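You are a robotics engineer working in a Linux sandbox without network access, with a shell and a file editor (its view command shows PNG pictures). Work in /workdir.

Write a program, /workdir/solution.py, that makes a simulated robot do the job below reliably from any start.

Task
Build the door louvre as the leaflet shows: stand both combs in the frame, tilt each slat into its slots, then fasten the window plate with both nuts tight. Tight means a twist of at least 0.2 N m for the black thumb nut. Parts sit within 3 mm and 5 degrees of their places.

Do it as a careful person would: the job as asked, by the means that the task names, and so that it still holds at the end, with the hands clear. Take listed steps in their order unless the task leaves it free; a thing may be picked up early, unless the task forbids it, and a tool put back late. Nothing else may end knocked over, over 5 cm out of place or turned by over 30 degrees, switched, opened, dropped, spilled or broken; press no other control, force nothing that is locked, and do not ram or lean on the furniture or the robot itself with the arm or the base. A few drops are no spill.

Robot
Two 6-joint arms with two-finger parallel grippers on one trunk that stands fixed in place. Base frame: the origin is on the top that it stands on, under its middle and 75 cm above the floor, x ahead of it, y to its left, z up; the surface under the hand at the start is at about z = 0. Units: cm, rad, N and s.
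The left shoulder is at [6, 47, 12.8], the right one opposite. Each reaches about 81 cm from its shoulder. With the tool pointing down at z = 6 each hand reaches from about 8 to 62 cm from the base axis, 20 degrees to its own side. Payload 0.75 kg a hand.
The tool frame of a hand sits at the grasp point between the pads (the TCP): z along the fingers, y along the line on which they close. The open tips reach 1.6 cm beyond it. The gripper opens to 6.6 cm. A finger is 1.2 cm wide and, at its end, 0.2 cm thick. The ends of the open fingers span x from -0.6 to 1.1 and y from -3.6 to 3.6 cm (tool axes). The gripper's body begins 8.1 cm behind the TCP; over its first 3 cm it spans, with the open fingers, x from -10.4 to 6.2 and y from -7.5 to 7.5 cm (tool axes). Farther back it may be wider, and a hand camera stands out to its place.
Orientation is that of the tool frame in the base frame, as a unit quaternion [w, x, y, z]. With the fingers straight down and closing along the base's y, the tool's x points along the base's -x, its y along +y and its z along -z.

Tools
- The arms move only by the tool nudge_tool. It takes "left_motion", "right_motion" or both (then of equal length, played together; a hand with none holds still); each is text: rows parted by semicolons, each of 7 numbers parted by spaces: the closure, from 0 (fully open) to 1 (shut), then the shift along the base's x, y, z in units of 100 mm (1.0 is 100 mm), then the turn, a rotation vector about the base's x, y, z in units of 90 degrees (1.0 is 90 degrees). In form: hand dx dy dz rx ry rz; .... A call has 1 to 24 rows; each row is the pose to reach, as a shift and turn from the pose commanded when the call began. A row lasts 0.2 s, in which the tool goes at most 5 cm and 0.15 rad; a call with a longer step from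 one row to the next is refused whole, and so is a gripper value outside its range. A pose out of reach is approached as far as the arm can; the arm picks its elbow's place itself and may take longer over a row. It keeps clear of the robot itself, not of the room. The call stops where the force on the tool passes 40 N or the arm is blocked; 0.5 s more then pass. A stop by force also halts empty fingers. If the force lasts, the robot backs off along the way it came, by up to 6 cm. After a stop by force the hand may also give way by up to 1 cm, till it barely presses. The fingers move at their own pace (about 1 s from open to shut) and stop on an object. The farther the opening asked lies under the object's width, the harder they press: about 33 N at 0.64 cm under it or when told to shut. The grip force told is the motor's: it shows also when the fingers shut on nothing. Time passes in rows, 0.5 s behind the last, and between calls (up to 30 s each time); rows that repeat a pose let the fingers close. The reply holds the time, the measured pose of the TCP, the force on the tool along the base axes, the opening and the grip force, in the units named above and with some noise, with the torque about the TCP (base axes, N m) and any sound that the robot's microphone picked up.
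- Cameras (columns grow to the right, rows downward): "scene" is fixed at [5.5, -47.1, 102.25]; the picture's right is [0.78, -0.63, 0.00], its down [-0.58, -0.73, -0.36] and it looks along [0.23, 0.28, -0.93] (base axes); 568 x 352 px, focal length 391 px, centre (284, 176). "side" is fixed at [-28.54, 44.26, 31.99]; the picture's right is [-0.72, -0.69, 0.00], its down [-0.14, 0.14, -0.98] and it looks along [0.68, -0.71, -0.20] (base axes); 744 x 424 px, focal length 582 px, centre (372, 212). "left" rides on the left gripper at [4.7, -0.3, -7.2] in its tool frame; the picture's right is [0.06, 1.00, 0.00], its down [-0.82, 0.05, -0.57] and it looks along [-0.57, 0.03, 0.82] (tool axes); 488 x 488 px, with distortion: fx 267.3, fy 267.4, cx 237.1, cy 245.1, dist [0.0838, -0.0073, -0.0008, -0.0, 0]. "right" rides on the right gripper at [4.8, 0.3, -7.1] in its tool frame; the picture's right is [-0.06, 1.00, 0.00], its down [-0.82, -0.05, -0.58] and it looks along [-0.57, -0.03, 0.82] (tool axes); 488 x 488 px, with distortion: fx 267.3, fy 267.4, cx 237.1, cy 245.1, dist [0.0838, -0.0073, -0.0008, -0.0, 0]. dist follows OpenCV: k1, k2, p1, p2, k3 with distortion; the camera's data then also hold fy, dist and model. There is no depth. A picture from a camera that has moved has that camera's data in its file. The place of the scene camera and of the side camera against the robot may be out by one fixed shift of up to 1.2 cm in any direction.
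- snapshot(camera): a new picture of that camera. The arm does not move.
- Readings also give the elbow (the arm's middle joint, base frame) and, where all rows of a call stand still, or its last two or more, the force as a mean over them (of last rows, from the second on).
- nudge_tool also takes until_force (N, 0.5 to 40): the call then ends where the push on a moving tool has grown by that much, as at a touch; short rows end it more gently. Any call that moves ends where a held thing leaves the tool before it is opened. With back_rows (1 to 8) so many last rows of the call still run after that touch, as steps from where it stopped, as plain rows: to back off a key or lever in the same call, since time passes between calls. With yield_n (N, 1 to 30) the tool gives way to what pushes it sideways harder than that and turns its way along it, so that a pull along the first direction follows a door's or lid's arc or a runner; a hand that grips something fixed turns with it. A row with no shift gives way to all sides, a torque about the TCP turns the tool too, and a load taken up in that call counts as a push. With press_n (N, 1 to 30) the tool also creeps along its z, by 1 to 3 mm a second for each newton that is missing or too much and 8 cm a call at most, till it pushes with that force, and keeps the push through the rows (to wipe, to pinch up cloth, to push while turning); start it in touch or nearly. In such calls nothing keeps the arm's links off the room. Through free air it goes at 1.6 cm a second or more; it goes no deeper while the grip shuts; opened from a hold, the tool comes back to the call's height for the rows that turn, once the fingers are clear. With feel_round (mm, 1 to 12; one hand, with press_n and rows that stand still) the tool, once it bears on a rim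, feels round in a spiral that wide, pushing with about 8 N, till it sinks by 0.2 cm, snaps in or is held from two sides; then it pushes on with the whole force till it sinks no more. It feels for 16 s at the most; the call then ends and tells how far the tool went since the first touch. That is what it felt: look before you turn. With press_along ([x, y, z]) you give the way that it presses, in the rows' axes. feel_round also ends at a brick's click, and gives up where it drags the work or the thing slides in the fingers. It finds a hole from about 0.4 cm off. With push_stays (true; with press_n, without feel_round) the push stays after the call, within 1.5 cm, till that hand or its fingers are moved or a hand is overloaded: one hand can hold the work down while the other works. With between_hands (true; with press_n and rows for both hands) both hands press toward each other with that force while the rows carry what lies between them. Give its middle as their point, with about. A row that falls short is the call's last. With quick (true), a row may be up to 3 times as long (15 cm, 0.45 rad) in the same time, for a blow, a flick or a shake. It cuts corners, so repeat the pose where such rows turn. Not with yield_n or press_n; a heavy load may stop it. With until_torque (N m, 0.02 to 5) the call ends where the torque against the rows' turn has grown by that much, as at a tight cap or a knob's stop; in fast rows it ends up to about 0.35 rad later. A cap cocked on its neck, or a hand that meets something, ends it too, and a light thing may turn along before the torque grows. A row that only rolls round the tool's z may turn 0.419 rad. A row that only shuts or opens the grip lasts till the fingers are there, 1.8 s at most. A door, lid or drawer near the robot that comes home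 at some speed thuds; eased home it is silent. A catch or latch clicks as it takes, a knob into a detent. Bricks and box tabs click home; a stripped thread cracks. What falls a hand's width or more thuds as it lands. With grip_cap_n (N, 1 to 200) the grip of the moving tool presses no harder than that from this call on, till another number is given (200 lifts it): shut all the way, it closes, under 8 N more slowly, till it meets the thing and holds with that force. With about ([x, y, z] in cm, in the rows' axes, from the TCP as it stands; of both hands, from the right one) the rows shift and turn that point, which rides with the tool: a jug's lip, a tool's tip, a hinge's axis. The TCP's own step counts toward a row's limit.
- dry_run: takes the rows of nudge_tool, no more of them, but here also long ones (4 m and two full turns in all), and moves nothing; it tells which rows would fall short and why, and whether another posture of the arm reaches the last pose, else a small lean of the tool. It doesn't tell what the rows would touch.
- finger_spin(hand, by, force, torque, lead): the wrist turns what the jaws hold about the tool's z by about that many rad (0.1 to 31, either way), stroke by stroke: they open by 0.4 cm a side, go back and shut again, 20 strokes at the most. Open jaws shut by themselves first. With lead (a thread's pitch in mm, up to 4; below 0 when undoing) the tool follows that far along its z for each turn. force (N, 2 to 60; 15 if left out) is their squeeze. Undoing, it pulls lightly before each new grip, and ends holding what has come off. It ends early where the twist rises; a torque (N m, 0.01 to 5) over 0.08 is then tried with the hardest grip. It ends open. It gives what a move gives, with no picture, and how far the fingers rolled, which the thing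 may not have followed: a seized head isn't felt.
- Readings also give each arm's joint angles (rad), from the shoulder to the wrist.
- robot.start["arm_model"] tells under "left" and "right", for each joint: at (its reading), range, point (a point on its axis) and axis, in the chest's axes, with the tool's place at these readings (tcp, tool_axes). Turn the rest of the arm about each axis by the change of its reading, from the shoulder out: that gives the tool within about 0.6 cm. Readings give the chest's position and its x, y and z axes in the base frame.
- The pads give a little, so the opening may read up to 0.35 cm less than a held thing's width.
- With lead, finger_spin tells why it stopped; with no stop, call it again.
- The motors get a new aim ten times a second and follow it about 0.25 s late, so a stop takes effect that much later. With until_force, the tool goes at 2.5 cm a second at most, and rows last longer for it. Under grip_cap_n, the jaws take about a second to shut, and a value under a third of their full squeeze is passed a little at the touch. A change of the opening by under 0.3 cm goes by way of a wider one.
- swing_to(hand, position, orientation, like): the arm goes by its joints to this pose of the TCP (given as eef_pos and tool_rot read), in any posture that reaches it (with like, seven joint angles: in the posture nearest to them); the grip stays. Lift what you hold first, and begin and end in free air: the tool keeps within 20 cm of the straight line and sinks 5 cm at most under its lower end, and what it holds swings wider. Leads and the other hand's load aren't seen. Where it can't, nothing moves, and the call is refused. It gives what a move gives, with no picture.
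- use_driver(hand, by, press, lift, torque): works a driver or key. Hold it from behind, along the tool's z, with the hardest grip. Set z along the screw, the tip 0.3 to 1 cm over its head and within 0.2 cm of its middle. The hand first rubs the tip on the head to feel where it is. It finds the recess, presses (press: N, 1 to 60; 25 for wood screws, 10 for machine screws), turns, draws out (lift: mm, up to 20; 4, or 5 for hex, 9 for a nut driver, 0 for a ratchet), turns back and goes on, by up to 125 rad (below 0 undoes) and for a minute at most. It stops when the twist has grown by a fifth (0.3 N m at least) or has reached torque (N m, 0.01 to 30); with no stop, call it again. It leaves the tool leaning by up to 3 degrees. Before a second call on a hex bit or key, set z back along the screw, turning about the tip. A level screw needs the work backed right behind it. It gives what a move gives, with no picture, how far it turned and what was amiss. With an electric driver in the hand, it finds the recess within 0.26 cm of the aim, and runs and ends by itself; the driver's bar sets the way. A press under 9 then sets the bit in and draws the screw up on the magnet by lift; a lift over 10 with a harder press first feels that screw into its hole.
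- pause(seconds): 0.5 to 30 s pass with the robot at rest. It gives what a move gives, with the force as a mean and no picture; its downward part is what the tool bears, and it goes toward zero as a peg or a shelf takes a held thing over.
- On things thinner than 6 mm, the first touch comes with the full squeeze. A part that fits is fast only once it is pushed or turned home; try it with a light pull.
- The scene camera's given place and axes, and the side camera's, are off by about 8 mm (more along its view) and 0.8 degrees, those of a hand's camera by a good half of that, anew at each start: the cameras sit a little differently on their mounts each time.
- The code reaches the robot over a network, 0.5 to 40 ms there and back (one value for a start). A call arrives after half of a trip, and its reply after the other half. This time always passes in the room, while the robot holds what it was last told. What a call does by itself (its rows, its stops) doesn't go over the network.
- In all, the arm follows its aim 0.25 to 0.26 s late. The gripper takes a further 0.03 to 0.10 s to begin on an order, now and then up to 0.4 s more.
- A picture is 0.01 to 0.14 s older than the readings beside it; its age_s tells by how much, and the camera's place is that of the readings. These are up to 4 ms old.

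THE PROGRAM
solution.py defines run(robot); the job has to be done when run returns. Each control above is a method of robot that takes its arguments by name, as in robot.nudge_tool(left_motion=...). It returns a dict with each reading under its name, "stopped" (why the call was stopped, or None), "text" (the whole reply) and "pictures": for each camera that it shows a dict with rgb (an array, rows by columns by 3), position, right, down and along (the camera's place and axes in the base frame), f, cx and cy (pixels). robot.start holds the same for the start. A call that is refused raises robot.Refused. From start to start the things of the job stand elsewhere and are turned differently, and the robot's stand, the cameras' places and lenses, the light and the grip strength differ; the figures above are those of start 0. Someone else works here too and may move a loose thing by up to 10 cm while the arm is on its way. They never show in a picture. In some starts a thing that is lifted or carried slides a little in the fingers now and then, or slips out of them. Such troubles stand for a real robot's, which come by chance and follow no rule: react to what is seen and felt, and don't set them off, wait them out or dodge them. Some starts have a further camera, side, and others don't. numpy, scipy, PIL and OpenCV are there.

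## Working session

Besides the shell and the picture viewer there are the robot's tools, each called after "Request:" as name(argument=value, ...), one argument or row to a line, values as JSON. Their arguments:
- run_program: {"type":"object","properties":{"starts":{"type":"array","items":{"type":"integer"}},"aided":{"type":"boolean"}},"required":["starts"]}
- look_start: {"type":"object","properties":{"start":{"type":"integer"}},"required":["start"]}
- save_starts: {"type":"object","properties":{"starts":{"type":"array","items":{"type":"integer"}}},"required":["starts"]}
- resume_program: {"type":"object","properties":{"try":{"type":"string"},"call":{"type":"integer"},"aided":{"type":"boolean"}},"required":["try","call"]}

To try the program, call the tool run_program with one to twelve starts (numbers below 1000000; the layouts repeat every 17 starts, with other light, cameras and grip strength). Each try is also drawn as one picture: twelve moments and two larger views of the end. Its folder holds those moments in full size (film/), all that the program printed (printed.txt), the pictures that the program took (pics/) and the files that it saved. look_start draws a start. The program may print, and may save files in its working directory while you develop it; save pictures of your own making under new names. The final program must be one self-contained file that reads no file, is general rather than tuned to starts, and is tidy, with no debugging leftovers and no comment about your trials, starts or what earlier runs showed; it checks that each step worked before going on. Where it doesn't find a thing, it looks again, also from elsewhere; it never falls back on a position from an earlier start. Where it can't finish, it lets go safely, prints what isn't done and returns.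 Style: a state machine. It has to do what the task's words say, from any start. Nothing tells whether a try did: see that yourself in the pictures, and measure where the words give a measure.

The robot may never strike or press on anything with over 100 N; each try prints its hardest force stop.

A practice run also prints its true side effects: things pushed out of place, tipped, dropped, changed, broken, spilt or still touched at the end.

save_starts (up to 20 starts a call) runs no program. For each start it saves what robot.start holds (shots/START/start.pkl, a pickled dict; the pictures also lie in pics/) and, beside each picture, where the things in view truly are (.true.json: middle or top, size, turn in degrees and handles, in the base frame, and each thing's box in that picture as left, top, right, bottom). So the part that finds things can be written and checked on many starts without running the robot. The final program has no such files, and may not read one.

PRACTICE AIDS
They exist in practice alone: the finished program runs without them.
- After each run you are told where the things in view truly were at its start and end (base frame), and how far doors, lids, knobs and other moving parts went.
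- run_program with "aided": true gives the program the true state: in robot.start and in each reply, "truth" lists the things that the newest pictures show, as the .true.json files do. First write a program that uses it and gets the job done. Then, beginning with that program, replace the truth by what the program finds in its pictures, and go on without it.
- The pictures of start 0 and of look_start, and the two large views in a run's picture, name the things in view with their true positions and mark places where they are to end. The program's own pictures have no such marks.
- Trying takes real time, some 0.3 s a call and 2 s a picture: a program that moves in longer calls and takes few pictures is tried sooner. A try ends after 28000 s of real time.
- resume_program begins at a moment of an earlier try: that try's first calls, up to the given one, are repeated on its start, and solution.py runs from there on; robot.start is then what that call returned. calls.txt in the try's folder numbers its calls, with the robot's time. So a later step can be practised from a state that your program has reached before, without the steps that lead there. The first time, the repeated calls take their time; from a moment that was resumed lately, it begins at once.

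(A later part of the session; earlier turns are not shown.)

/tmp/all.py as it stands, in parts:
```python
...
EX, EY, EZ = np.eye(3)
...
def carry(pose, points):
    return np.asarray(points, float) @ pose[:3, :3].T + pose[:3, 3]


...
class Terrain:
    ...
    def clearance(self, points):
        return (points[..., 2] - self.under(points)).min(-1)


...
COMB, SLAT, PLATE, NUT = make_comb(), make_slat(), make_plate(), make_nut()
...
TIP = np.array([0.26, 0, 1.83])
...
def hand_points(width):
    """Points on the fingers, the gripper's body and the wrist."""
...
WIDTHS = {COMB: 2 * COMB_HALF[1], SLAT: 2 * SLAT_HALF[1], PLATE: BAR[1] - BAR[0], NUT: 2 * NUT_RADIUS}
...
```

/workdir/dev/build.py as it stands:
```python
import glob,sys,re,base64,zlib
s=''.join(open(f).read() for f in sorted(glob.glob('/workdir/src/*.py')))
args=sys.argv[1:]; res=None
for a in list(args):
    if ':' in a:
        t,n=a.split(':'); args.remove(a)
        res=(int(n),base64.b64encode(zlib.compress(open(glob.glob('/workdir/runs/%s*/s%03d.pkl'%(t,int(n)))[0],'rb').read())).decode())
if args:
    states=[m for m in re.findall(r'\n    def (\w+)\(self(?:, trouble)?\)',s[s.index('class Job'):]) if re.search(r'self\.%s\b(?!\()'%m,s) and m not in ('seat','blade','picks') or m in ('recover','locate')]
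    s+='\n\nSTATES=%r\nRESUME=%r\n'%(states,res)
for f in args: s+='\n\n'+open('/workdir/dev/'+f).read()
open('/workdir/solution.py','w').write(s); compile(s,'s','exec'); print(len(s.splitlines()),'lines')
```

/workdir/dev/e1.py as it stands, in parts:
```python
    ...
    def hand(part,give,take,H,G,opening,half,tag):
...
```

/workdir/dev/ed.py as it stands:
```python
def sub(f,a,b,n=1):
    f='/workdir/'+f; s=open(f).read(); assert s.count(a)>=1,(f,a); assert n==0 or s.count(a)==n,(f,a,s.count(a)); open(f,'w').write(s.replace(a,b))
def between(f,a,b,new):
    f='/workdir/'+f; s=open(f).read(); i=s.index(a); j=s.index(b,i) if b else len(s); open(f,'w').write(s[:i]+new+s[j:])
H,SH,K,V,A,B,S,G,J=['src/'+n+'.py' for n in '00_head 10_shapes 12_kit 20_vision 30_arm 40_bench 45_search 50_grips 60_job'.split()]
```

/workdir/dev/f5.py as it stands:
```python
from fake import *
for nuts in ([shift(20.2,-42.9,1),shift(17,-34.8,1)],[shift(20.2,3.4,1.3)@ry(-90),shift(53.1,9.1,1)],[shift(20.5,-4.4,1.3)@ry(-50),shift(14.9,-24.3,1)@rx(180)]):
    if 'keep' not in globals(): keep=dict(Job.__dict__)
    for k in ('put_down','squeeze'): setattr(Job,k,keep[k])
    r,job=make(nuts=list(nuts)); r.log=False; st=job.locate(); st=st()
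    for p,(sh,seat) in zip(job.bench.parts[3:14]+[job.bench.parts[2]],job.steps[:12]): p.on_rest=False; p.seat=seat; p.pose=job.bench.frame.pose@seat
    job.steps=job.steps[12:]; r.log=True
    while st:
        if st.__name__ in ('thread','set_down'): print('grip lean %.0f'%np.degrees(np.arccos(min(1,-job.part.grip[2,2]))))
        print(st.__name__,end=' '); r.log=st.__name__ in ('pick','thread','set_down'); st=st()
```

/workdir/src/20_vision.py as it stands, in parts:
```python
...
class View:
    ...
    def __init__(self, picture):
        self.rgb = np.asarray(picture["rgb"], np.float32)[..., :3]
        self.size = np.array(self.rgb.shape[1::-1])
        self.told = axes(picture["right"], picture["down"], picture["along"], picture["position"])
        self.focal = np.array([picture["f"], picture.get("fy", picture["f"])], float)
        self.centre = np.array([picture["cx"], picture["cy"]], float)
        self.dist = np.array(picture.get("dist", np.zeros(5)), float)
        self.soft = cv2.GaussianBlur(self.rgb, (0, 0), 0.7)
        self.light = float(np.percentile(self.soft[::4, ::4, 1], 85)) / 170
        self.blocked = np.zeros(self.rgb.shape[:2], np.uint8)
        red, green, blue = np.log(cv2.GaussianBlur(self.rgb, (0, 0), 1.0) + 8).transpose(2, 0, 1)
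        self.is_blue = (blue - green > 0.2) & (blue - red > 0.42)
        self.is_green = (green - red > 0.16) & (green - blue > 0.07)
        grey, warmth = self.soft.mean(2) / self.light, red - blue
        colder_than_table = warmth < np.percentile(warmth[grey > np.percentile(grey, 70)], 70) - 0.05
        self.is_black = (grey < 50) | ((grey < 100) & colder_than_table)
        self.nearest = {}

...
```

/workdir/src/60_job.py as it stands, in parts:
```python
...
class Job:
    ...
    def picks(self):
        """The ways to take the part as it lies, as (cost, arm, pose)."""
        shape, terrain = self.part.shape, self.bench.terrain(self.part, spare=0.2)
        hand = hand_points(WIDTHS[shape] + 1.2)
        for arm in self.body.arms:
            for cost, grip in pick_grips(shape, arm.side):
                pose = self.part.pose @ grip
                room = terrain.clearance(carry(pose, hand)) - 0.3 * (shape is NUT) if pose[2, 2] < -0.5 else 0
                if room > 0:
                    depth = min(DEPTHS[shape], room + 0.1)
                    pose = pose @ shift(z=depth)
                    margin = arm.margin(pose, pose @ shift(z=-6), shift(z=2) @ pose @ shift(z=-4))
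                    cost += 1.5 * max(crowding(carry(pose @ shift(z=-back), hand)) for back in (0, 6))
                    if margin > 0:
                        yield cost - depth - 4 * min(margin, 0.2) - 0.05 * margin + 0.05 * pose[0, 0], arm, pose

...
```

```bash
cd /workdir; for d in runs/015*; do echo $d; grep "Setback\|SAYS\|END" $d/printed.txt | cut -c1-250; done; grep -A45 "steps left 1" runs/015_start12/printed.txt | cut -c1-170 | head -48
```

```text
runs/015_start1
END 63 105.9 163.8281455039978
runs/015_start12
END 75 140.2 215.5522391796112
runs/015_start13
END 65 111.0 179.09502053260803
runs/015_start8
  SAYS 63 nudge_tool stopped in row 7 (right hand): the held thing left the tool; the commanded pose is now the measured one | stopped= stopped in row 7 (right hand): the held thing left the tool; the commanded pose 
END 85 163.2 249.54277563095093
== choose call 49 t 82 real 130 steps left 1
== search call 49 t 82 real 130 steps left 1
  50  84.0 move  r [-0.03  0.18  0.07 -0.03 -0.1  -0.27] F [1.4 1.4 0. ] w 6.57
  50  84.0 move  l [ 0.05 -0.08  0.01  0.07 -0.18  0.  ] F [-2.4  2.2 -0.7] w 6.6
  51       look  r 0.90 1372 [ 0.06 -0.   -0.03  0.02 -0.07 -0.06]
           find    ['0.51 [ 35.9 -19.    2.6] 134', '0.43 [ 47.9 -23.9   7.2] 150', '0.38 [ 35.7 -19.    2.4] 37', '0.37 [ 48.  -24.1   7.3] 27']
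  52  89.2 move  r [ 0.11  0.    0.14  0.44 -0.36 -0.44] F [-0.1  2.6  0.7] w 6.57
  52  89.2 move  l [-0.12  0.06  0.06 -0.29  0.16 -0.12] F [ 1.2 -2.8  1.2] w 6.6
  53       look  r 0.87 1356 [ 0.03 -0.   -0.08  0.08  0.01 -0.05]
           find    ['0.49 [ 35.5 -19.3   2.4] 49', '0.46 [ 35.5 -29.6   2.4] 35', '0.38 [ 47.3 -25.6   7.4] 152', '0.36 [ 35.8 -29.7   2.3] 29']
  54  95.0 move  r [-0.    0.01 -0.08 -0.44  0.02 -0.05] F [-2.2 -0.4 -1.3] w 6.57
  54  95.0 move  l [ 0.08  0.01 -0.03 -0.17 -0.18  0.  ] F [-1.4  2.4 -0.9] w 6.6
  55       look  r 0.92 1004 [-0.01 -0.   -0.02 -0.04  0.01  0.07]
           find    ['0.47 [ 42.5 -17.4   7.3] 50', '0.39 [ 42.6 -17.5   7.3] 133', '0.21 [ 36.  -36.    2.5] 72', '0.15 [ 45.2 -34.6   7.5] 38']
  56 100.7 move  r [ 0.07 -0.1   0.14  0.18 -0.03  0.09] F [-1.  -3.5 -0.2] w 6.57
  56 100.7 move  l [0.03 0.01 0.   0.18 0.05 0.23] F [-1.8  1.7 -2. ] w 6.6
  57       look  r 0.88 1174 [ 0.04 -0.01 -0.03  0.1  -0.04  0.04]
           find    ['0.56 [ 35.4 -16.2   2.4] 48', '0.53 [ 39.4 -17.7   7.7] 33', '0.46 [ 39.4 -17.7   7.3] 25', '0.43 [ 39.7 -10.1   7.3] 114']
  58 105.9 move  r [ 0.24 -0.14  0.13  0.   -0.08 -0.18] F [-3.4 -2.1 -1.7] w 6.57
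  58 105.9 move  l [-0.   -0.01  0.06 -0.05 -0.3   0.  ] F [ 2.5 -2.4  0.2] w 6.6
  59       look  r 0.91 979 [ 0.02  0.04  0.04  0.06 -0.03  0.07]
           find    ['0.94 [53.1  9.1  1. ] 0', '0.91 [52.9  9.   1.2] 5', '0.68 [51.8  8.6  2.2] 0', '0.63 [51.1  8.2  2.6] 56']
== pick call 59 t 106 real 172 steps left 1
  60 111.2 move  r [-0.13  0.05  0.11  0.05  0.39 -0.2 ] F [-3.1 -4.5  0.7] w 6.57
  60 111.2 move  l [-0.13 -0.09  0.11 -0.3  -0.1  -0.1 ] F [ 1.3 -1.5  0.7] w 6.6
  61       look  r 0.88 114 [-0.05  0.04  0.13 -0.05  0.01 -0.09]
           find    ['0.85 [53.3  9.1  1. ] 0', '0.79 [53.3  9.1  1. ] 0', '0.23 [48.5  8.1  3.6] 142', '0.18 [51.3  8.4  2.3] 12']
  62 117.5 move  r [-0.03  0.03 -0.1   0.07 -0.07 -0.15] F [-4.3 -5.4  0.6] w 3.87
  63 118.7 grip  r [ 0.01 -0.01 -0.01 -0.    0.    0.  ] F [-1.4 -1.3  2.2] w 2.43
  64 120.0 move  r [-0.28  0.12 -1.06 -0.78  0.28  0.22] F [ 4.1  5.4 -0.9] w 2.43
== carry_on call 64 t 120 real 191 steps left 1
== thread call 64 t 120 real 191 steps left 1
  65 123.3 move  r [ 0.04 -0.18  0.18  0.28 -0.17 -0.13] F [ 2.8  0.7 -1.1] w 2.46
  65 123.3 move  l [-0.06 -0.03 -0.01  0.18  0.16  0.23] F [-0.9  2.7 -1.7] w 6.6
  66       look  r 0.78 301 [-0.07  0.06  0.04 -0.02 -0.12  0.08]
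           frame           [-0.04 -0.05  0.05  0.05 -0.13 -0.11] tot [-0.   -0.02  0.02 -0.01 -0.02 -0.11]
           meas    0.88 46 [-0.12  0.    0.1  -0.02  0.09  0.  ]
  67 124.7 move  r [-0.08 -0.01 -0.17 -0.18  0.13  0.27] F [0.8 0.  0.5] w 2.46
  68 125.9 move  r [-0.02  0.   -0.09 -0.06 -0.06 -0.16] F [ 1.3 -0.3  0.3] w 2.43
  69 131.3 push  r [ 0.14  0.15  0.16 -0.   -0.21  0.64] F [ 2.9  1.7 -1.2] w 2.43
  70 132.6 push  r [ 0.05 -0.03  0.41 -0.03 -0.59  0.15] F [-9.9 -1.7 12. ] w 2.43
  71 134.4 grip  r [-0.    0.02 -0.01  0.    0.    0.  ] F [ 1.2 -0.1  0. ] w 3.63
  72 135.6 push  r [-0.03  0.1   0.08  0.1  -0.22  0.3 ] F [-0.5 -0.4 -2.2] w 3.63
== check call 72 t 136 real 212 steps left 1
  73 138.0 move  r [ 0.17 -0.05  0.03 -0.11 -0.1   0.39] F [-2.9  0.4 -0.7] w 6.6
  73 138.0 move  l [ 0.04 -0.06 -0.05 -0.17 -0.07 -0.11] F [ 1.1 -3.   0.4] w 6.6
  74       look  r 0.95 393 [ 0.02  0.09  0.02  0.28  0.07 -0.06]
           frame           [-0.02  0.04 -0.02  0.    0.11  0.16] tot [-0.03  0.01 -0.   -0.01  0.1   0.05]
```

```bash
cd /workdir; grep -A38 "steps left 1" runs/015_start8/printed.txt | cut -c1-170 | head -42
```

```text
== choose call 47 t 78 real 131 steps left 1
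== search call 47 t 78 real 131 steps left 1
  48  79.4 move  r [-0.05  0.25  0.31  0.23 -0.39  0.07] F [1.7 2.2 1.1] w 6.6
  48  79.4 move  l [ 0.11  0.1  -0.03  0.16 -0.33 -0.05] F [-1.1  1.  -0.7] w 6.6
  49       look  r 0.91 1326 [ 0.02 -0.   -0.01 -0.04 -0.06 -0.08]
           find    ['0.63 [ 35.7 -19.    2.5] 47', '0.52 [ 40.1 -27.9   7.2] 143', '0.49 [ 40.3 -28.    7.3] 34', '0.49 [ 35.8 -19.    2.6] 139']
  50  84.4 move  r [-0.03 -0.14 -0.02  0.36 -0.16  0.05] F [1.4 1.7 0.9] w 6.6
  50  84.4 move  l [-0.03  0.02 -0.    0.17  0.02 -0.16] F [-1.8  1.4 -0.3] w 6.6
  51       look  r 0.88 1356 [-0.03 -0.03 -0.02 -0.06 -0.    0.01]
           find    ['0.71 [ 33.6 -29.8   4.1] 46', '0.66 [ 33.7 -29.5   4. ] 135', '0.61 [ 35.7 -29.7   2.4] 140', '0.58 [ 35.6 -29.7   2.4] 43']
  52  91.1 move  r [ 0.2  -0.08 -0.13  0.09  0.47 -0.17] F [-2.  -2.3 -1. ] w 6.6
  52  91.1 move  l [ 0.01 -0.21  0.01 -0.41 -0.09 -0.04] F [-1.4  1.9 -0.9] w 6.6
  53       look  r 0.94 1171 [-0.05  0.02  0.04  0.07  0.08  0.07]
           find    ['0.39 [ 42.5 -31.8   7.2] 99', '0.38 [ 42.7 -32.2   7.6] 133', '0.37 [ 35.  -33.7   7.3] 63', '0.36 [ 49.6 -27.1   7.1] 0']
  54  97.2 move  r [-0.09 -0.24  0.25 -0.23 -0.24  0.33] F [-0.1 -3.7 -0.6] w 6.6
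  54  97.2 move  l [-0.1  -0.04 -0.03 -0.16 -0.   -0.04] F [ 1.4 -2.1  0.8] w 6.6
  55       look  r 0.91 1250 [ 0.09 -0.01  0.01 -0.06 -0.06 -0.07]
           find    ['0.80 [20.   3.5  1.2] 90', '0.76 [ 39.5 -16.1   7.6] 33', '0.49 [ 39.7 -16.2   7.4] 27', '0.47 [20.4  3.4  1.3] 54']
== pick call 55 t 97 real 171 steps left 1
  56 103.3 move  r [-0.1   0.27  0.13  0.55 -0.13  0.07] F [-0.8 -3.9 -0.1] w 6.6
  56 103.3 move  l [-0.1  -0.04  0.09 -0.31 -0.43 -0.05] F [ 1.3 -2.   0.8] w 6.6
  57       look  r 0.82 827 [ 0.06  0.03  0.04 -0.04 -0.02 -0.01]
           find    ['0.87 [20.   3.4  1.3] 90', '0.68 [20.2  3.4  1.1] 22', '0.52 [ 46.  -14.5   7.1] 0', '0.50 [ 48.5 -15.8   6.6] 179']
  58 109.8 move  r [-0.04 -0.07 -0.04  0.06 -0.11 -0.  ] F [-0.1  0.   2. ] w 3.89
  59 110.9 grip  r [-0.    0.   -0.06 -0.   -0.   -0.  ] F [-0.9 -0.1  4.4] w 2.42
  60 112.3 move  r [ 0.32 -0.18 -0.47 -0.29  0.26 -0.46] F [ 0.4  0.6 -1.4] w 2.42
== carry_on call 60 t 112 real 190 steps left 1
== set_down call 60 t 112 real 190 steps left 1
  62 119.6 move  r [-0.18  0.05 -0.13  0.16  0.18  0.02] F [ 0.2  3.2 -2.1] w 2.42
  62 119.6 move  l [-0.03 -0.02 -0.1   0.16  0.02 -0.05] F [-1.1  1.6  0.4] w 6.6
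  SAYS 63 nudge_tool stopped in row 7 (right hand): the held thing left the tool; the commanded pose is now the measured one | stopped= stopped in row 7 (right hand): the
  63 122.0 push  r [ 0.63 -0.25  0.56 -0.35 -0.97 -0.43] F [0.8 0.1 0.8] w 0.0
  64 122.9 grip  r [-0.03 -0.02 -0.05  0.09  0.1  -0.21] F [-0.1 -0.1  1.1] w 1.01
  65 124.0 push  r [ 0.2   0.46  0.7   1.43 -0.38  0.25] F [-0.2  2.3 -1.7] w 1.01
== search call 65 t 124 real 203 steps left 1
  67 130.3 move  r [ 0.07 -0.06  0.35 -0.02 -0.03  0.16] F [-0.1 -0.5 -1.5] w 6.6
  67 130.3 move  l [ 0.12  0.07  0.2  -0.41 -0.32  0.3 ] F [ 0.6 -0.1 -0.7] w 6.6
  68       look  r 0.93 1327 [ 0.01  0.03  0.    0.02 -0.09  0.08]
           find    ['0.89 [ 30.1 -12.5   2.2] 5', '0.84 [ 30.2 -12.5   2.2] 0', '0.41 [ 42.8 -20.4   7.5] 129', '0.37 [ 47.9 -12.7   7.3] 139']
== pick call 68 t 130 real 211 steps left 1
  69 136.1 move  r [-0.    0.05 -0.1   0.1  -0.02 -0.05] F [-0.7  0.   1. ] w 6.6
  69 136.1 move  l [ 0.1   0.02  0.13 -0.29 -0.32  0.07] F [0.6 0.9 0.2] w 6.6
```

```bash
cd /workdir; grep -h "finger_spin\|TRUTH black\| spin " runs/011_start3/printed.txt runs/012_start*/printed.txt | cut -c1-330 | head -30; cd dev; python3 - <<'E'
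from ed import *
sub(V,'''        colder_than_table = warmth < np.percentile(warmth[grey > np.percentile(grey, 70)], 70) - 0.05
        self.is_black = (grey < 50) | ((grey < 100) & colder_than_table)
''','''        colder = np.percentile(warmth[grey > np.percentile(grey, 70)], 70) - warmth
        self.is_black = ((grey < 50) | ((grey < 100) & (colder > 0.05))) & (colder < 0.28)
''')
sub(J,'''        hand = hand_points(WIDTHS[shape] + 1.2)
        for arm''','''        hand = hand_points(WIDTHS[shape] + 1.2)
        sag = 0.12 * (TIP[2] - hand[:, 2:]) * EZ
        for arm''')
sub(J,"terrain.clearance(carry(pose, hand)) - 0.3 * (shape is NUT)","terrain.clearance(carry(pose, hand) - sag) - 0.3 * (shape is NUT)")
E
python3 f5.py | grep "lean\|put at" | tr '\n' ';'; python3 fake.py "[14,13,12,4]" | cut -c1-150 | grep -v "^[a-z]" | awk '{print}' | head -0; python3 fake.py "[]" | tail -3
```

```text
  SAYS 109 finger_spin fingers rolled: 11.345 | strokes: 5 | stopped= None
 109 219.6 spin  r [   0.32    0.13    0.85   -1.02   -0.43 -108.58] F [ 1.4  1.9 -0.6] w 6.6
  SAYS 111 finger_spin fingers rolled: 12.566 | strokes: 5 | stopped= None
 111 282.8 spin  r [  -0.05    0.59   -0.38   -1.55    0.39 -123.79] F [-0.4 -0.5  0.4] w 6.6
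  SAYS 113 finger_spin fingers rolled: 12.392 | strokes: 5 | stopped= None
 113 355.3 spin  r [   0.41    0.29   -0.21   -0.83    0.12 -122.26] F [1.4 0.7 0.7] w 6.55
  SAYS 115 finger_spin fingers rolled: 5.585 | strokes: 5 | stopped: the twist at the wrist rose to the torque asked for | stopped= the twist at the wrist rose to the torque asked for
 115 410.2 spin  r [   0.61    0.81   -0.16   -1.09    0.66 -116.24] F [0.2 1.  0.2] w 5.93
  SAYS 135 finger_spin fingers rolled: 12.968 | strokes: 7 | stopped= None
 135 505.6 spin  r [ -0.19   0.05   0.52  -0.37   0.66 -22.32] F [-1.5 -0.6 -0.5] w 3.89
  SAYS 137 finger_spin fingers rolled: 17.628 | strokes: 7 | stopped= None
 137 568.0 spin  r [   0.32    0.02    0.38   -1.3    -0.15 -129.49] F [-0.3 -0.3 -0.4] w 3.98
  SAYS 139 finger_spin fingers rolled: 7.662 | strokes: 5 | stopped: the twist at the wrist rose to the torque asked for | stopped= the twist at the wrist rose to the torque asked for
 139 621.4 spin  r [  0.21  -0.1   -0.44  -0.71   0.52 -12.37] F [ 0.5 -0.2 -0.2] w 5.84
  SAYS 344 finger_spin fingers rolled: 11.973 | strokes: 7 | stopped= None
 344 609.5 spin  r [   0.37    0.07   -0.98    0.42    0.55 -104.93] F [2.5 1.9 0. ] w 6.6
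   TRUTH black thumb nut [0.1 0.1 0.1] -84.0 0   seen [-0.02 -0.06  0.34 -0.06  0.1  -0.  ]
  SAYS 351 finger_spin fingers rolled: 13.788 | strokes: 7 | stopped= None
 351 692.6 spin  r [ -0.01   0.25  -0.76  -1.47   0.57 -67.9 ] F [-0.8 -0.7 -0.1] w 5.87
   TRUTH black thumb nut [-0.   0.1 -0.1] 178.0 0   seen None
   TRUTH black thumb nut [-0.   0.1 -0.1] 178.0 0   seen None
   TRUTH black thumb nut [-0.   0.1 -0.1] 178.0 0   seen [-0.01 -0.06 -0.01  0.1   0.02 -0.  ]
  SAYS 400 finger_spin fingers rolled: 10.926 | strokes: 6 | stopped: the twist at the wrist rose to the torque asked for | stopped= the twist at the wrist rose to the torque asked for
 400 853.7 spin  r [  0.03   0.3   -0.2   -0.7   -0.71 -84.28] F [1.2 0.9 0.1] w 3.91
   TRUTH black thumb nut [-0.   0.1 -0.3] -100.0 0   seen None
   TRUTH black thumb nut [-0.   0.1 -0.3] -100.0 0   seen None
   TRUTH black thumb nut [-0.   0.1 -0.3] -100.0 0   seen [-0.   -0.08 -0.17  0.13 -0.07  0.  ]
  SAYS 432 finger_spin fingers rolled: 17.977 | strokes: 7 | stopped= None
 432 979.3 spin  r [   0.37    0.08   -1.      0.74   -0.35 -125.92] F [-1.2 -0.6  0.5] w 5.85
   TRUTH black thumb nut [-0.1  0.   0.1] -141.0 0   seen None
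carry_on grip lean 20;carry_on grip lean 10;carry_on grip lean 70;   put at [ 25.25 -12.49   2.38   0.41  -0.11   2.07] tilt 20;carry_on grip lean 0;carry_on grip lean 10;   put at [37.21 -0.49  2.18 -0.    0.   -0.52] tilt 0;carry_on grip lean 0;carry_on grip lean 30;carry_on grip lean 130;   put at [ 25.2  -36.5    2.53   0.55   1.32  -0.65] tilt 80;carry_on grip lean 40;pick 3 368 cpu 7
pick 2 392 cpu 7
pick 1 416 cpu 8
```

```bash
cd /workdir/dev; python3 build.py dbg.py
```

```text
2043 lines
```

Request:
run_program(
  starts=[19,29],
  aided=true,
)

```text
start 19: the program ran to its end; ended at 1390 s after 490 calls; force stops 0; side effects: none; picture: runs/016_start19/film.png
truly, at the start (base frame, cm): comb plate middle [25.0, -24.5, 2.9], turned -90.0 degrees; comb plate middle [36.2, -59.0, 2.9], turned 0.0 degrees; louvre slat middle [43.6, -6.5, 2.8], turned -90.0 degrees; louvre slat middle [29.8, -6.5, 2.8], turned -90.0 degrees; louvre slat middle [43.6, -0.3, 2.8], turned -90.0 degrees; louvre slat middle [29.8, -0.3, 2.8], turned -90.0 degrees; louvre slat middle [43.6, 5.9, 2.8], turned -90.0 degrees; louvre slat middle [29.8, 5.9, 2.8], turned -90.0 degrees; louvre slat middle [43.6, 12.1, 2.8], turned -90.0 degrees; louvre slat middle [29.8, 12.1, 2.8], turned -90.0 degrees; louvre slat middle [31.2, -24.5, 2.8], turned 0.0 degrees; small window plate middle [36.2, -47.3, 2.8], turned 0.0 degrees; black thumb nut middle [20.2, -42.9, 0.8], turned -169.0 degrees; black thumb nut middle [18.0, -18.0, 0.8], turned -65.0 degrees; steel window plate middle [41.0, 53.0, 0.9], turned 0.0 degrees; steel window plate middle [41.0, 53.0, 0.8], turned 0.0 degrees
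truly, at the end (base frame, cm): comb plate middle [47.2, -24.5, 3.8], turned -90.0 degrees; comb plate middle [37.7, -24.6, 3.8], turned -90.0 degrees; louvre slat middle [42.5, -16.3, 4.4], turned -90.0 degrees; louvre slat middle [42.4, -20.6, 4.4], turned -90.0 degrees; louvre slat middle [42.5, -22.8, 4.4], turned -90.0 degrees; louvre slat middle [42.5, -24.9, 4.4], turned 90.0 degrees; louvre slat middle [42.5, -27.1, 4.4], turned -90.0 degrees; louvre slat middle [42.4, -29.2, 4.4], turned 90.0 degrees; louvre slat middle [42.5, -31.4, 4.4], turned -90.0 degrees; louvre slat middle [42.5, -33.5, 4.4], turned 90.0 degrees; louvre slat middle [42.5, -18.5, 4.4], turned 90.0 degrees; small window plate middle [42.4, -24.5, 6.1], turned 90.0 degrees; black thumb nut middle [42.5, -36.4, 6.9], turned 90.0 degrees; black thumb nut middle [42.4, -12.8, 6.9], turned -100.0 degrees; green kitting board middle [36.2, -24.5, 1.4], turned -90.0 degrees; louvre frame middle [42.4, -24.6, 4.3], turned -90.0 degrees
ing
 478 1345.4 spin  r [ -0.07   1.39  -0.17  -1.13   1.68 -72.66] F [ 0.  -0.2  1.1] w 1.8
 479 1347.1 push  r [ 0.37  0.12  0.61  0.3  -1.08  0.19] F [-0.6 -0.1 -1.9] w 3.6
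Setback in tighten: the nut does not come tight
== check call 479 t 1347 real 2656 steps left 1
 481 1350.7 move  r [-0.07  0.02  0.01 -0.2   0.08 -0.11] F [4.  0.3 0. ] w 6.6
 481 1350.7 move  l [-0.09  0.06  0.04  0.03 -0.03 -0.11] F [ 2.5 -1.4  1.3] w 6.6
 482       look  r 0.86 447 [ 0.02  0.16  0.15 -0.08 -0.06 -0.24]
           frame           [ 0.17  0.02  0.09  0.01 -0.02  0.16] tot [ 0.01 -0.07  0.03 -0.01  0.03  0.29]
           meas    0.75 50 [-0.01 -0.03 -0.03 -0.07 -0.   -0.  ]
           meas    0.75 50 [-0.03 -0.03 -0.68 -0.06  0.04  0.  ]
   TRUTH black thumb nut [ 0.1 -0.1 -0.3] 97.0 0   seen [-0.01 -0.03 -0.03 -0.07 -0.    0.  ]
== regrip call 482 t 1351 real 2662 steps left 1
 483 1352.9 move  r [ 0.08 -0.08  0.04 -0.16  0.2   0.  ] F [0.4 0.5 1.7] w 3.6
 484 1354.0 grip  r [-0.    0.07 -0.08  0.22 -0.12 -0.01] F [-1.1  1.   5. ] w 2.47
== tighten call 484 t 1354 real 2669 steps left 1
  SAYS 485 finger_spin fingers rolled: 2.007 | strokes: 3 | stopped: the twist at the wrist rose to the torque asked for | stopped= the twist at the wrist rose to the torque asked for
 485 1383.1 spin  r [ -0.11   0.95  -0.13  -1.67   1.26 -73.39] F [-1.1 -0.9  0.3] w 6.6
 486 1384.9 push  r [ 0.36  0.06  0.74  0.41 -1.31  0.2 ] F [-0.8  0.2 -2.3] w 6.6
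Setback in tighten: the nut does not come tight
== check call 486 t 1385 real 2741 steps left 1
 488 1388.4 move  r [ 0.05 -0.09 -0.02  0.04 -0.28 -0.24] F [ 2.9  0.5 -0.5] w 6.6
 488 1388.4 move  l [-0.02 -0.   -0.04 -0.08 -0.26 -0.22] F [-1.5  0.4 -0.8] w 6.6
 489       look  r 0.87 463 [ 0.03  0.01  0.09  0.03 -0.14 -0.13]
           frame           [ 0.    0.02  0.04 -0.   -0.    0.01] tot [ 0.01 -0.05  0.07 -0.01  0.03  0.3 ]
           meas    0.81 54 [ 0.   -0.04 -0.05 -0.03  0.18  0.  ]
           meas    0.81 54 [-0.02 -0.04 -0.7  -0.04  0.18  0.  ]
   TRUTH black thumb nut [ 0.1 -0.1 -0.3] 90.0 0   seen [ 0.   -0.04 -0.05 -0.03  0.18  0.  ]
== done call 489 t 1388 real 2747 steps left 1
== choose call 489 t 1388 real 2747 steps left 0
== finish call 489 t 1388 real 2747 steps left 0
 490 1390.4 move  l [ 0.05 -0.05  0.11 -0.17 -0.29  0.02] F [ 1.8 -1.4  0.7] w 6.6
 490 1390.4 move  r [ 0.04  0.19 -0.06 -0.    0.03  0.14] F [ 1.6 -0.4  0.5] w 6.6
The louvre is built and both nuts are tight.
END 490 1390.4 2749.4731142520905

start 29: the program ran to its end; ended at 1022 s after 450 calls; force stops 0; side effects: none; picture: runs/016_start29/film.png
truly, at the start (base frame, cm): comb plate middle [25.0, -29.5, 2.9], turned -90.0 degrees; comb plate middle [36.2, -64.0, 2.9], turned 0.0 degrees; louvre slat middle [43.6, -11.5, 2.8], turned -90.0 degrees; louvre slat middle [29.8, -11.5, 2.8], turned -90.0 degrees; louvre slat middle [43.6, -5.3, 2.8], turned -90.0 degrees; louvre slat middle [29.8, -5.3, 2.8], turned -90.0 degrees; louvre slat middle [43.6, 0.9, 2.8], turned -90.0 degrees; louvre slat middle [29.8, 0.9, 2.8], turned -90.0 degrees; louvre slat middle [43.6, 7.1, 2.8], turned -90.0 degrees; louvre slat middle [29.8, 7.1, 2.8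], turned -90.0 degrees; louvre slat middle [31.2, -29.5, 2.8], turned 0.0 degrees; small window plate middle [36.2, -52.3, 2.8], turned 0.0 degrees; black thumb nut middle [53.1, 4.1, 0.8], turned 7.0 degrees; black thumb nut middle [17.4, -34.9, 0.8], turned -103.0 degrees; louvre frame middle [42.4, -29.5, 4.3], turned -90.0 degrees; green kitting board middle [36.2, -29.5, 1.4], turned -90.0 degrees
truly, at the end (base frame, cm): comb plate middle [47.1, -29.6, 3.8], turned -90.0 degrees; comb plate middle [37.6, -29.5, 3.8], turned -90.0 degrees; louvre slat middle [42.4, -21.3, 4.4], turned -90.0 degrees; louvre slat middle [42.3, -25.6, 4.4], turned -90.0 degrees; louvre slat middle [42.5, -27.7, 4.4], turned -90.0 degrees; louvre slat middle [42.4, -29.9, 4.4], turned -90.0 degrees; louvre slat middle [42.4, -32.0, 4.4], turned -90.0 degrees; louvre slat middle [42.4, -34.2, 4.4], turned 90.0 degrees; louvre slat middle [42.4, -36.3, 4.4], turned -90.0 degrees; louvre slat middle [42.3, -38.5, 4.4], turned 90.0 degrees; louvre slat middle [42.3, -23.4, 4.4], turned 90.0 degrees; small window plate middle [42.3, -29.5, 6.1], turned 90.0 degrees; black thumb nut middle [42.3, -41.3, 6.9], turned -68.0 degrees; black thumb nut middle [42.3, -17.7, 6.9], turned -174.0 degrees; green kitting board middle [36.2, -29.5, 1.4], turned -90.0 degrees; louvre frame middle [42.3, -29.5, 4.3], turned -90.0 degrees
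75 steps left 1
  SAYS 438 finger_spin fingers rolled: 18.151 | strokes: 7 | stopped= None
 438 975.1 spin  r [   0.35    0.17   -0.66   -0.68   -0.2  -137.43] F [-1.7 -1.5 -0.3] w 3.95
 439 976.9 push  r [ 0.47  0.13  0.88  0.19 -1.54 -0.03] F [ 0.2 -0.2 -0.7] w 3.95
== check call 439 t 977 real 1935 steps left 1
 441 981.9 move  r [ 0.07 -0.08  0.07 -0.04 -0.07 -0.32] F [2.3 0.  0.4] w 6.55
 441 981.9 move  l [-0.13 -0.05 -0.    0.13  0.09 -0.03] F [ 1.4 -2.5  0.3] w 6.58
 442       look  r 0.92 489 [ 0.02 -0.03  0.07  0.07 -0.12 -0.14]
           frame           [-0.02 -0.03 -0.11  0.02  0.07  0.04] tot [-0.07 -0.04 -0.06 -0.02  0.03 -0.01]
           meas    0.83 55 [ 0.   -0.01  0.07 -0.03  0.24  0.  ]
           meas    0.83 55 [-0.02 -0.01 -0.58 -0.05  0.22 -0.  ]
   TRUTH black thumb nut [-0.1 -5.  -0.2] 55.0 0   seen [ 0.   -0.01  0.07 -0.04  0.24 -0.  ]
== regrip call 442 t 982 real 1939 steps left 1
 443 984.0 move  r [-0.    0.02 -0.14 -0.   -0.11  0.53] F [-0.6 -0.6  1.3] w 3.56
 444 984.9 grip  r [-0.01 -0.01 -0.04 -0.11  0.11  0.  ] F [-0.6  0.2  3.6] w 2.49
== tighten call 444 t 985 real 1944 steps left 1
  SAYS 445 finger_spin fingers rolled: 4.747 | strokes: 4 | stopped: the twist at the wrist rose to the torque asked for | stopped= the twist at the wrist rose to the torque asked for
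 445 1014.9 spin  r [  0.29   0.7   -0.24  -1.26   0.47 -92.9 ] F [-0.8 -0.2  0.5] w 3.98
 446 1016.6 push  r [ 0.42  0.12  0.74  0.42 -1.33  0.18] F [ 0.2  0.2 -0.7] w 3.98
== check call 446 t 1017 real 2034 steps left 1
 448 1020.5 move  r [ 0.01 -0.06  0.06 -0.15  0.04 -0.2 ] F [3.1 0.9 0.3] w 6.58
 448 1020.5 move  l [ 0.01 -0.02 -0.19  0.13  0.09  0.09] F [-2.3  3.2 -0.9] w 6.58
 449       look  r 0.91 484 [ 0.01  0.02  0.01  0.12  0.01 -0.04]
           frame           [-0.02  0.    0.    0.   -0.01  0.07] tot [-0.09 -0.04 -0.06 -0.02  0.02  0.06]
           meas    0.77 51 [-0.   -0.01  0.05 -0.07  0.04 -0.  ]
           meas    0.77 51 [-0.03 -0.01 -0.6  -0.06  0.09  0.  ]
   TRUTH black thumb nut [-0.1 -5.  -0.3] -68.0 0   seen [-0.   -0.01  0.05 -0.07  0.04  0.  ]
== done call 449 t 1020 real 2040 steps left 1
== choose call 449 t 1020 real 2040 steps left 0
== finish call 449 t 1020 real 2040 steps left 0
 450 1022.4 move  l [-0.1  -0.14  0.03 -0.28 -0.2   0.1 ] F [ 2.9 -2.2 -0.1] w 6.58
 450 1022.4 move  r [-0.01  0.15  0.12 -0.12  0.03  0.01] F [ 2.2 -0.8  1.1] w 6.58
The louvre is built and both nuts are tight.
END 450 1022.4 2042.2180428504944
```

```bash
cd /workdir; for d in runs/016*; do echo $d; grep "Setback\|SAYS\|TRUTH bl\| spin \|END" $d/printed.txt | sed 's/| stopped=.*//' | cut -c1-190; done
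```

```text
runs/016_start19
   TRUTH black thumb nut [-0.   0.   0.4] -80.0 0   seen [0.   0.01 0.54 0.07 0.21 0.  ]
  SAYS 342 finger_spin fingers rolled: 14.486 | strokes: 6 
 342 596.2 spin  r [   0.09    0.33   -0.68   -1.9     0.21 -106.35] F [-1.2 -1.5 -0.3] w 6.55
   TRUTH black thumb nut [-0.1  0.   0.1] -179.0 0   seen [-0.01  0.02  0.35 -0.07  0.17 -0.  ]
  SAYS 350 finger_spin fingers rolled: 8.203 | strokes: 4 | stopped: the grip shut on nothing 
 350 657.3 spin  r [ 0.49  0.01  0.52  0.35 -0.5  72.55] F [0.8 0.1 2.9] w 0.0
   TRUTH black thumb nut [-0.1  0.   0. ] 105.0 0   seen [ 0.01  0.02  0.18 -0.07  0.08 -0.  ]
  SAYS 357 finger_spin fingers rolled: 7.226 | strokes: 4 | stopped: the grip shut on nothing 
 357 719.4 spin  r [-0.2   0.23  0.4  -0.55  0.59 -5.98] F [2.4 0.6 2.4] w 0.0
   TRUTH black thumb nut [-0.1  0.  -0.1] 58.0 0   seen [-0.02  0.01  0.1  -0.03  0.32 -0.  ]
  SAYS 365 finger_spin fingers rolled: 9.25 | strokes: 8 
 365 786.2 spin  r [   0.25    0.43   -0.92    0.16   -0.17 -106.39] F [1.1 2.8 1.5] w 3.96
   TRUTH black thumb nut [-0.1  0.  -0.3] -87.0 0   seen [-0.03  0.   -0.02 -0.08  0.07 -0.  ]
  SAYS 373 finger_spin fingers rolled: 1.082 | strokes: 2 | stopped: the grip shut on nothing 
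 373 832.9 spin  r [   0.91    1.76    0.01    0.61   -0.16 -107.67] F [ 1.   1.2 -0.1] w 0.0
   TRUTH black thumb nut [-0.1  0.  -0.3] -91.0 0   seen [-0.03  0.01 -0.   -0.04  0.04 -0.  ]
  SAYS 381 finger_spin fingers rolled: 2.601 | strokes: 4 | stopped: the twist at the wrist rose to the torque asked for 
 381 877.7 spin  r [ 0.87 -0.25 -0.87 -0.2  -0.13 -0.5 ] F [ 0.5  1.7 -0.3] w 5.98
   TRUTH black thumb nut [-0.1 -0.1 -0.3] -100.0 0   seen [-0.   -0.02 -0.01 -0.06  0.1   0.  ]
Setback in pick: no hand can take the part as it lies
Setback in pick: no hand can take the part as it lies
Setback in pick: the part is not where it was
Setback in thread: the part does not show in the fingers
   TRUTH black thumb nut [-0.  -0.1  0.4] 116.0 0   seen [ 0.03 -0.03  0.51 -0.06  0.27 -0.  ]
  SAYS 424 finger_spin fingers rolled: 18.151 | strokes: 7 
 424 1013.8 spin  r [   0.18    0.03   -0.67   -1.36    1.04 -135.9 ] F [2.4 1.  0. ] w 3.91
   TRUTH black thumb nut [-0.1 -0.1  0.1] 160.0 0   seen [ 0.01 -0.03  0.25 -0.07  0.13 -0.  ]
  SAYS 433 finger_spin fingers rolled: 11.868 | strokes: 9 
 433 1085.5 spin  r [   0.44    0.18   -0.18   -1.15    0.68 -140.44] F [-0.2  0.2  0.4] w 3.91
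   TRUTH black thumb nut [-0.1 -0.1 -0.1] 136.0 0   seen [ 0.   -0.04  0.08 -0.02  0.13 -0.  ]
  SAYS 441 finger_spin fingers rolled: 6.946 | strokes: 5 | stopped: it turns too hard, or the strokes slip, at about 0.26 N m 
 441 1134.2 spin  r [ -0.13   0.68  -0.29  -0.69   0.46 -54.99] F [1.2 1.7 0.6] w 3.86
   TRUTH black thumb nut [-0.1 -0.1 -0.3] 102.0 0   seen [ 0.   -0.04 -0.04 -0.15  0.12  0.  ]
  SAYS 449 finger_spin fingers rolled: 1.396 | strokes: 2 | stopped: the grip shut on nothing 
 449 1163.4 spin  r [   1.26    1.67    0.16    0.1     0.39 -121.51] F [ 0.3 -0.1 -0.1] w 0.0
   TRUTH black thumb nut [-0.1 -0.1 -0.3] 101.0 0   seen [-0.03 -0.04  0.   -0.06  0.07  0.  ]
  SAYS 456 finger_spin fingers rolled: 1.344 | strokes: 2 | stopped: the grip shut on nothing 
 456 1203.1 spin  r [  0.66   1.84   0.22  -0.09   0.64 -95.37] F [-0.9 -0.1  0.9] w 0.0
   TRUTH black thumb nut [-0.1 -0.1 -0.3] 98.0 0   seen [-0.02 -0.04  0.02 -0.14  0.16  0.  ]
  SAYS 463 finger_spin fingers rolled: 3.299 | strokes: 5 | stopped: the grip shut on nothing 
 463 1280.5 spin  r [  1.96   0.68   0.86  -0.13  -0.53 -52.99] F [-0.9 -0.4  0.4] w 0.0
   TRUTH black thumb nut [-0.1 -0.1 -0.3] 97.0 0   seen [ 0.   -0.04 -0.06 -0.11  0.15  0.  ]
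  SAYS 471 finger_spin fingers rolled: 1.396 | strokes: 2 | stopped: the grip shut on nothing 
 471 1315.3 spin  r [   1.46    1.64    0.12   -0.44    0.24 -126.49] F [-0.9 -0.5  0.8] w 0.0
   TRUTH black thumb nut [-0.1 -0.1 -0.3] 96.0 0   seen [ 0.01 -0.01  0.02 -0.13  0.13  0.  ]
  SAYS 478 finger_spin fingers rolled: 1.71 | strokes: 2 | stopped: the grip shut on nothing 
 478 1345.4 spin  r [ -0.07   1.39  -0.17  -1.13   1.68 -72.66] F [ 0.  -0.2  1.1] w 1.8
Setback in tighten: the nut does not come tight
   TRUTH black thumb nut [ 0.1 -0.1 -0.3] 97.0 0   seen [-0.01 -0.03 -0.03 -0.07 -0.    0.  ]
  SAYS 485 finger_spin fingers rolled: 2.007 | strokes: 3 | stopped: the twist at the wrist rose to the torque asked for 
 485 1383.1 spin  r [ -0.11   0.95  -0.13  -1.67   1.26 -73.39] F [-1.1 -0.9  0.3] w 6.6
Setback in tighten: the nut does not come tight
   TRUTH black thumb nut [ 0.1 -0.1 -0.3] 90.0 0   seen [ 0.   -0.04 -0.05 -0.03  0.18  0.  ]
END 490 1390.4 2749.4731142520905
runs/016_start29
Setback in check: the part is short of its seat
Setback in slide_home: the part did not slide home
Setback in hand_over: the part does not show in the fingers
Setback in hand_over: the part does not show in the fingers
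   TRUTH black thumb nut [-0.  -5.   0.4] -148.0 0   seen [ 0.01 -0.02  0.46 -0.    0.11  0.  ]
  SAYS 380 finger_spin fingers rolled: 14.486 | strokes: 8 
 380 637.6 spin  r [   0.13    0.73   -1.34   -0.11    0.86 -123.97] F [-0.9 -0.3  0.6] w 6.58
   TRUTH black thumb nut [ 0.1 -5.   0.1] 77.0 0   seen [ 0.01 -0.01  0.24 -0.07  0.12  0.  ]
  SAYS 389 finger_spin fingers rolled: 14.486 | strokes: 6 
 389 723.7 spin  r [  -0.     -0.23   -1.01   -0.63   -1.01 -106.4 ] F [ 2.4  0.9 -0.4] w 6.61
   TRUTH black thumb nut [-0.1 -5.  -0.1] -30.0 0   seen [ 0.02 -0.02  0.16  0.04  0.18  0.  ]
  SAYS 396 finger_spin fingers rolled: 9.652 | strokes: 6 | stopped: the twist at the wrist rose to the torque asked for 
 396 781.2 spin  r [  0.26   0.02   0.01  -1.07   0.92 -11.98] F [0.2 0.8 0.1] w 3.95
   TRUTH black thumb nut [-0.1 -5.  -0.3] -174.0 0   seen [ 0.01 -0.01  0.04 -0.03  0.21 -0.  ]
   TRUTH black thumb nut [ 0.1 -5.   0.3] -43.0 0   seen [ 0.03  0.    0.59 -0.03  0.13 -0.  ]
  SAYS 431 finger_spin fingers rolled: 18.151 | strokes: 7 
 431 902.4 spin  r [   0.34    0.35   -0.9    -1.4    -0.12 -136.96] F [-1.3  0.3 -1. ] w 3.86
   TRUTH black thumb nut [-0.1 -5.   0.1] 0.0 0   seen [ 0.01 -0.05  0.25 -0.03  0.19 -0.  ]
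  SAYS 438 finger_spin fingers rolled: 18.151 | strokes: 7 
 438 975.1 spin  r [   0.35    0.17   -0.66   -0.68   -0.2  -137.43] F [-1.7 -1.5 -0.3] w 3.95
   TRUTH black thumb nut [-0.1 -5.  -0.2] 55.0 0   seen [ 0.   -0.01  0.07 -0.04  0.24 -0.  ]
  SAYS 445 finger_spin fingers rolled: 4.747 | strokes: 4 | stopped: the twist at the wrist rose to the torque asked for 
 445 1014.9 spin  r [  0.29   0.7   -0.24  -1.26   0.47 -92.9 ] F [-0.8 -0.2  0.5] w 3.98
   TRUTH black thumb nut [-0.1 -5.  -0.3] -68.0 0   seen [-0.   -0.01  0.05 -0.07  0.04  0.  ]
END 450 1022.4 2042.2180428504944
```

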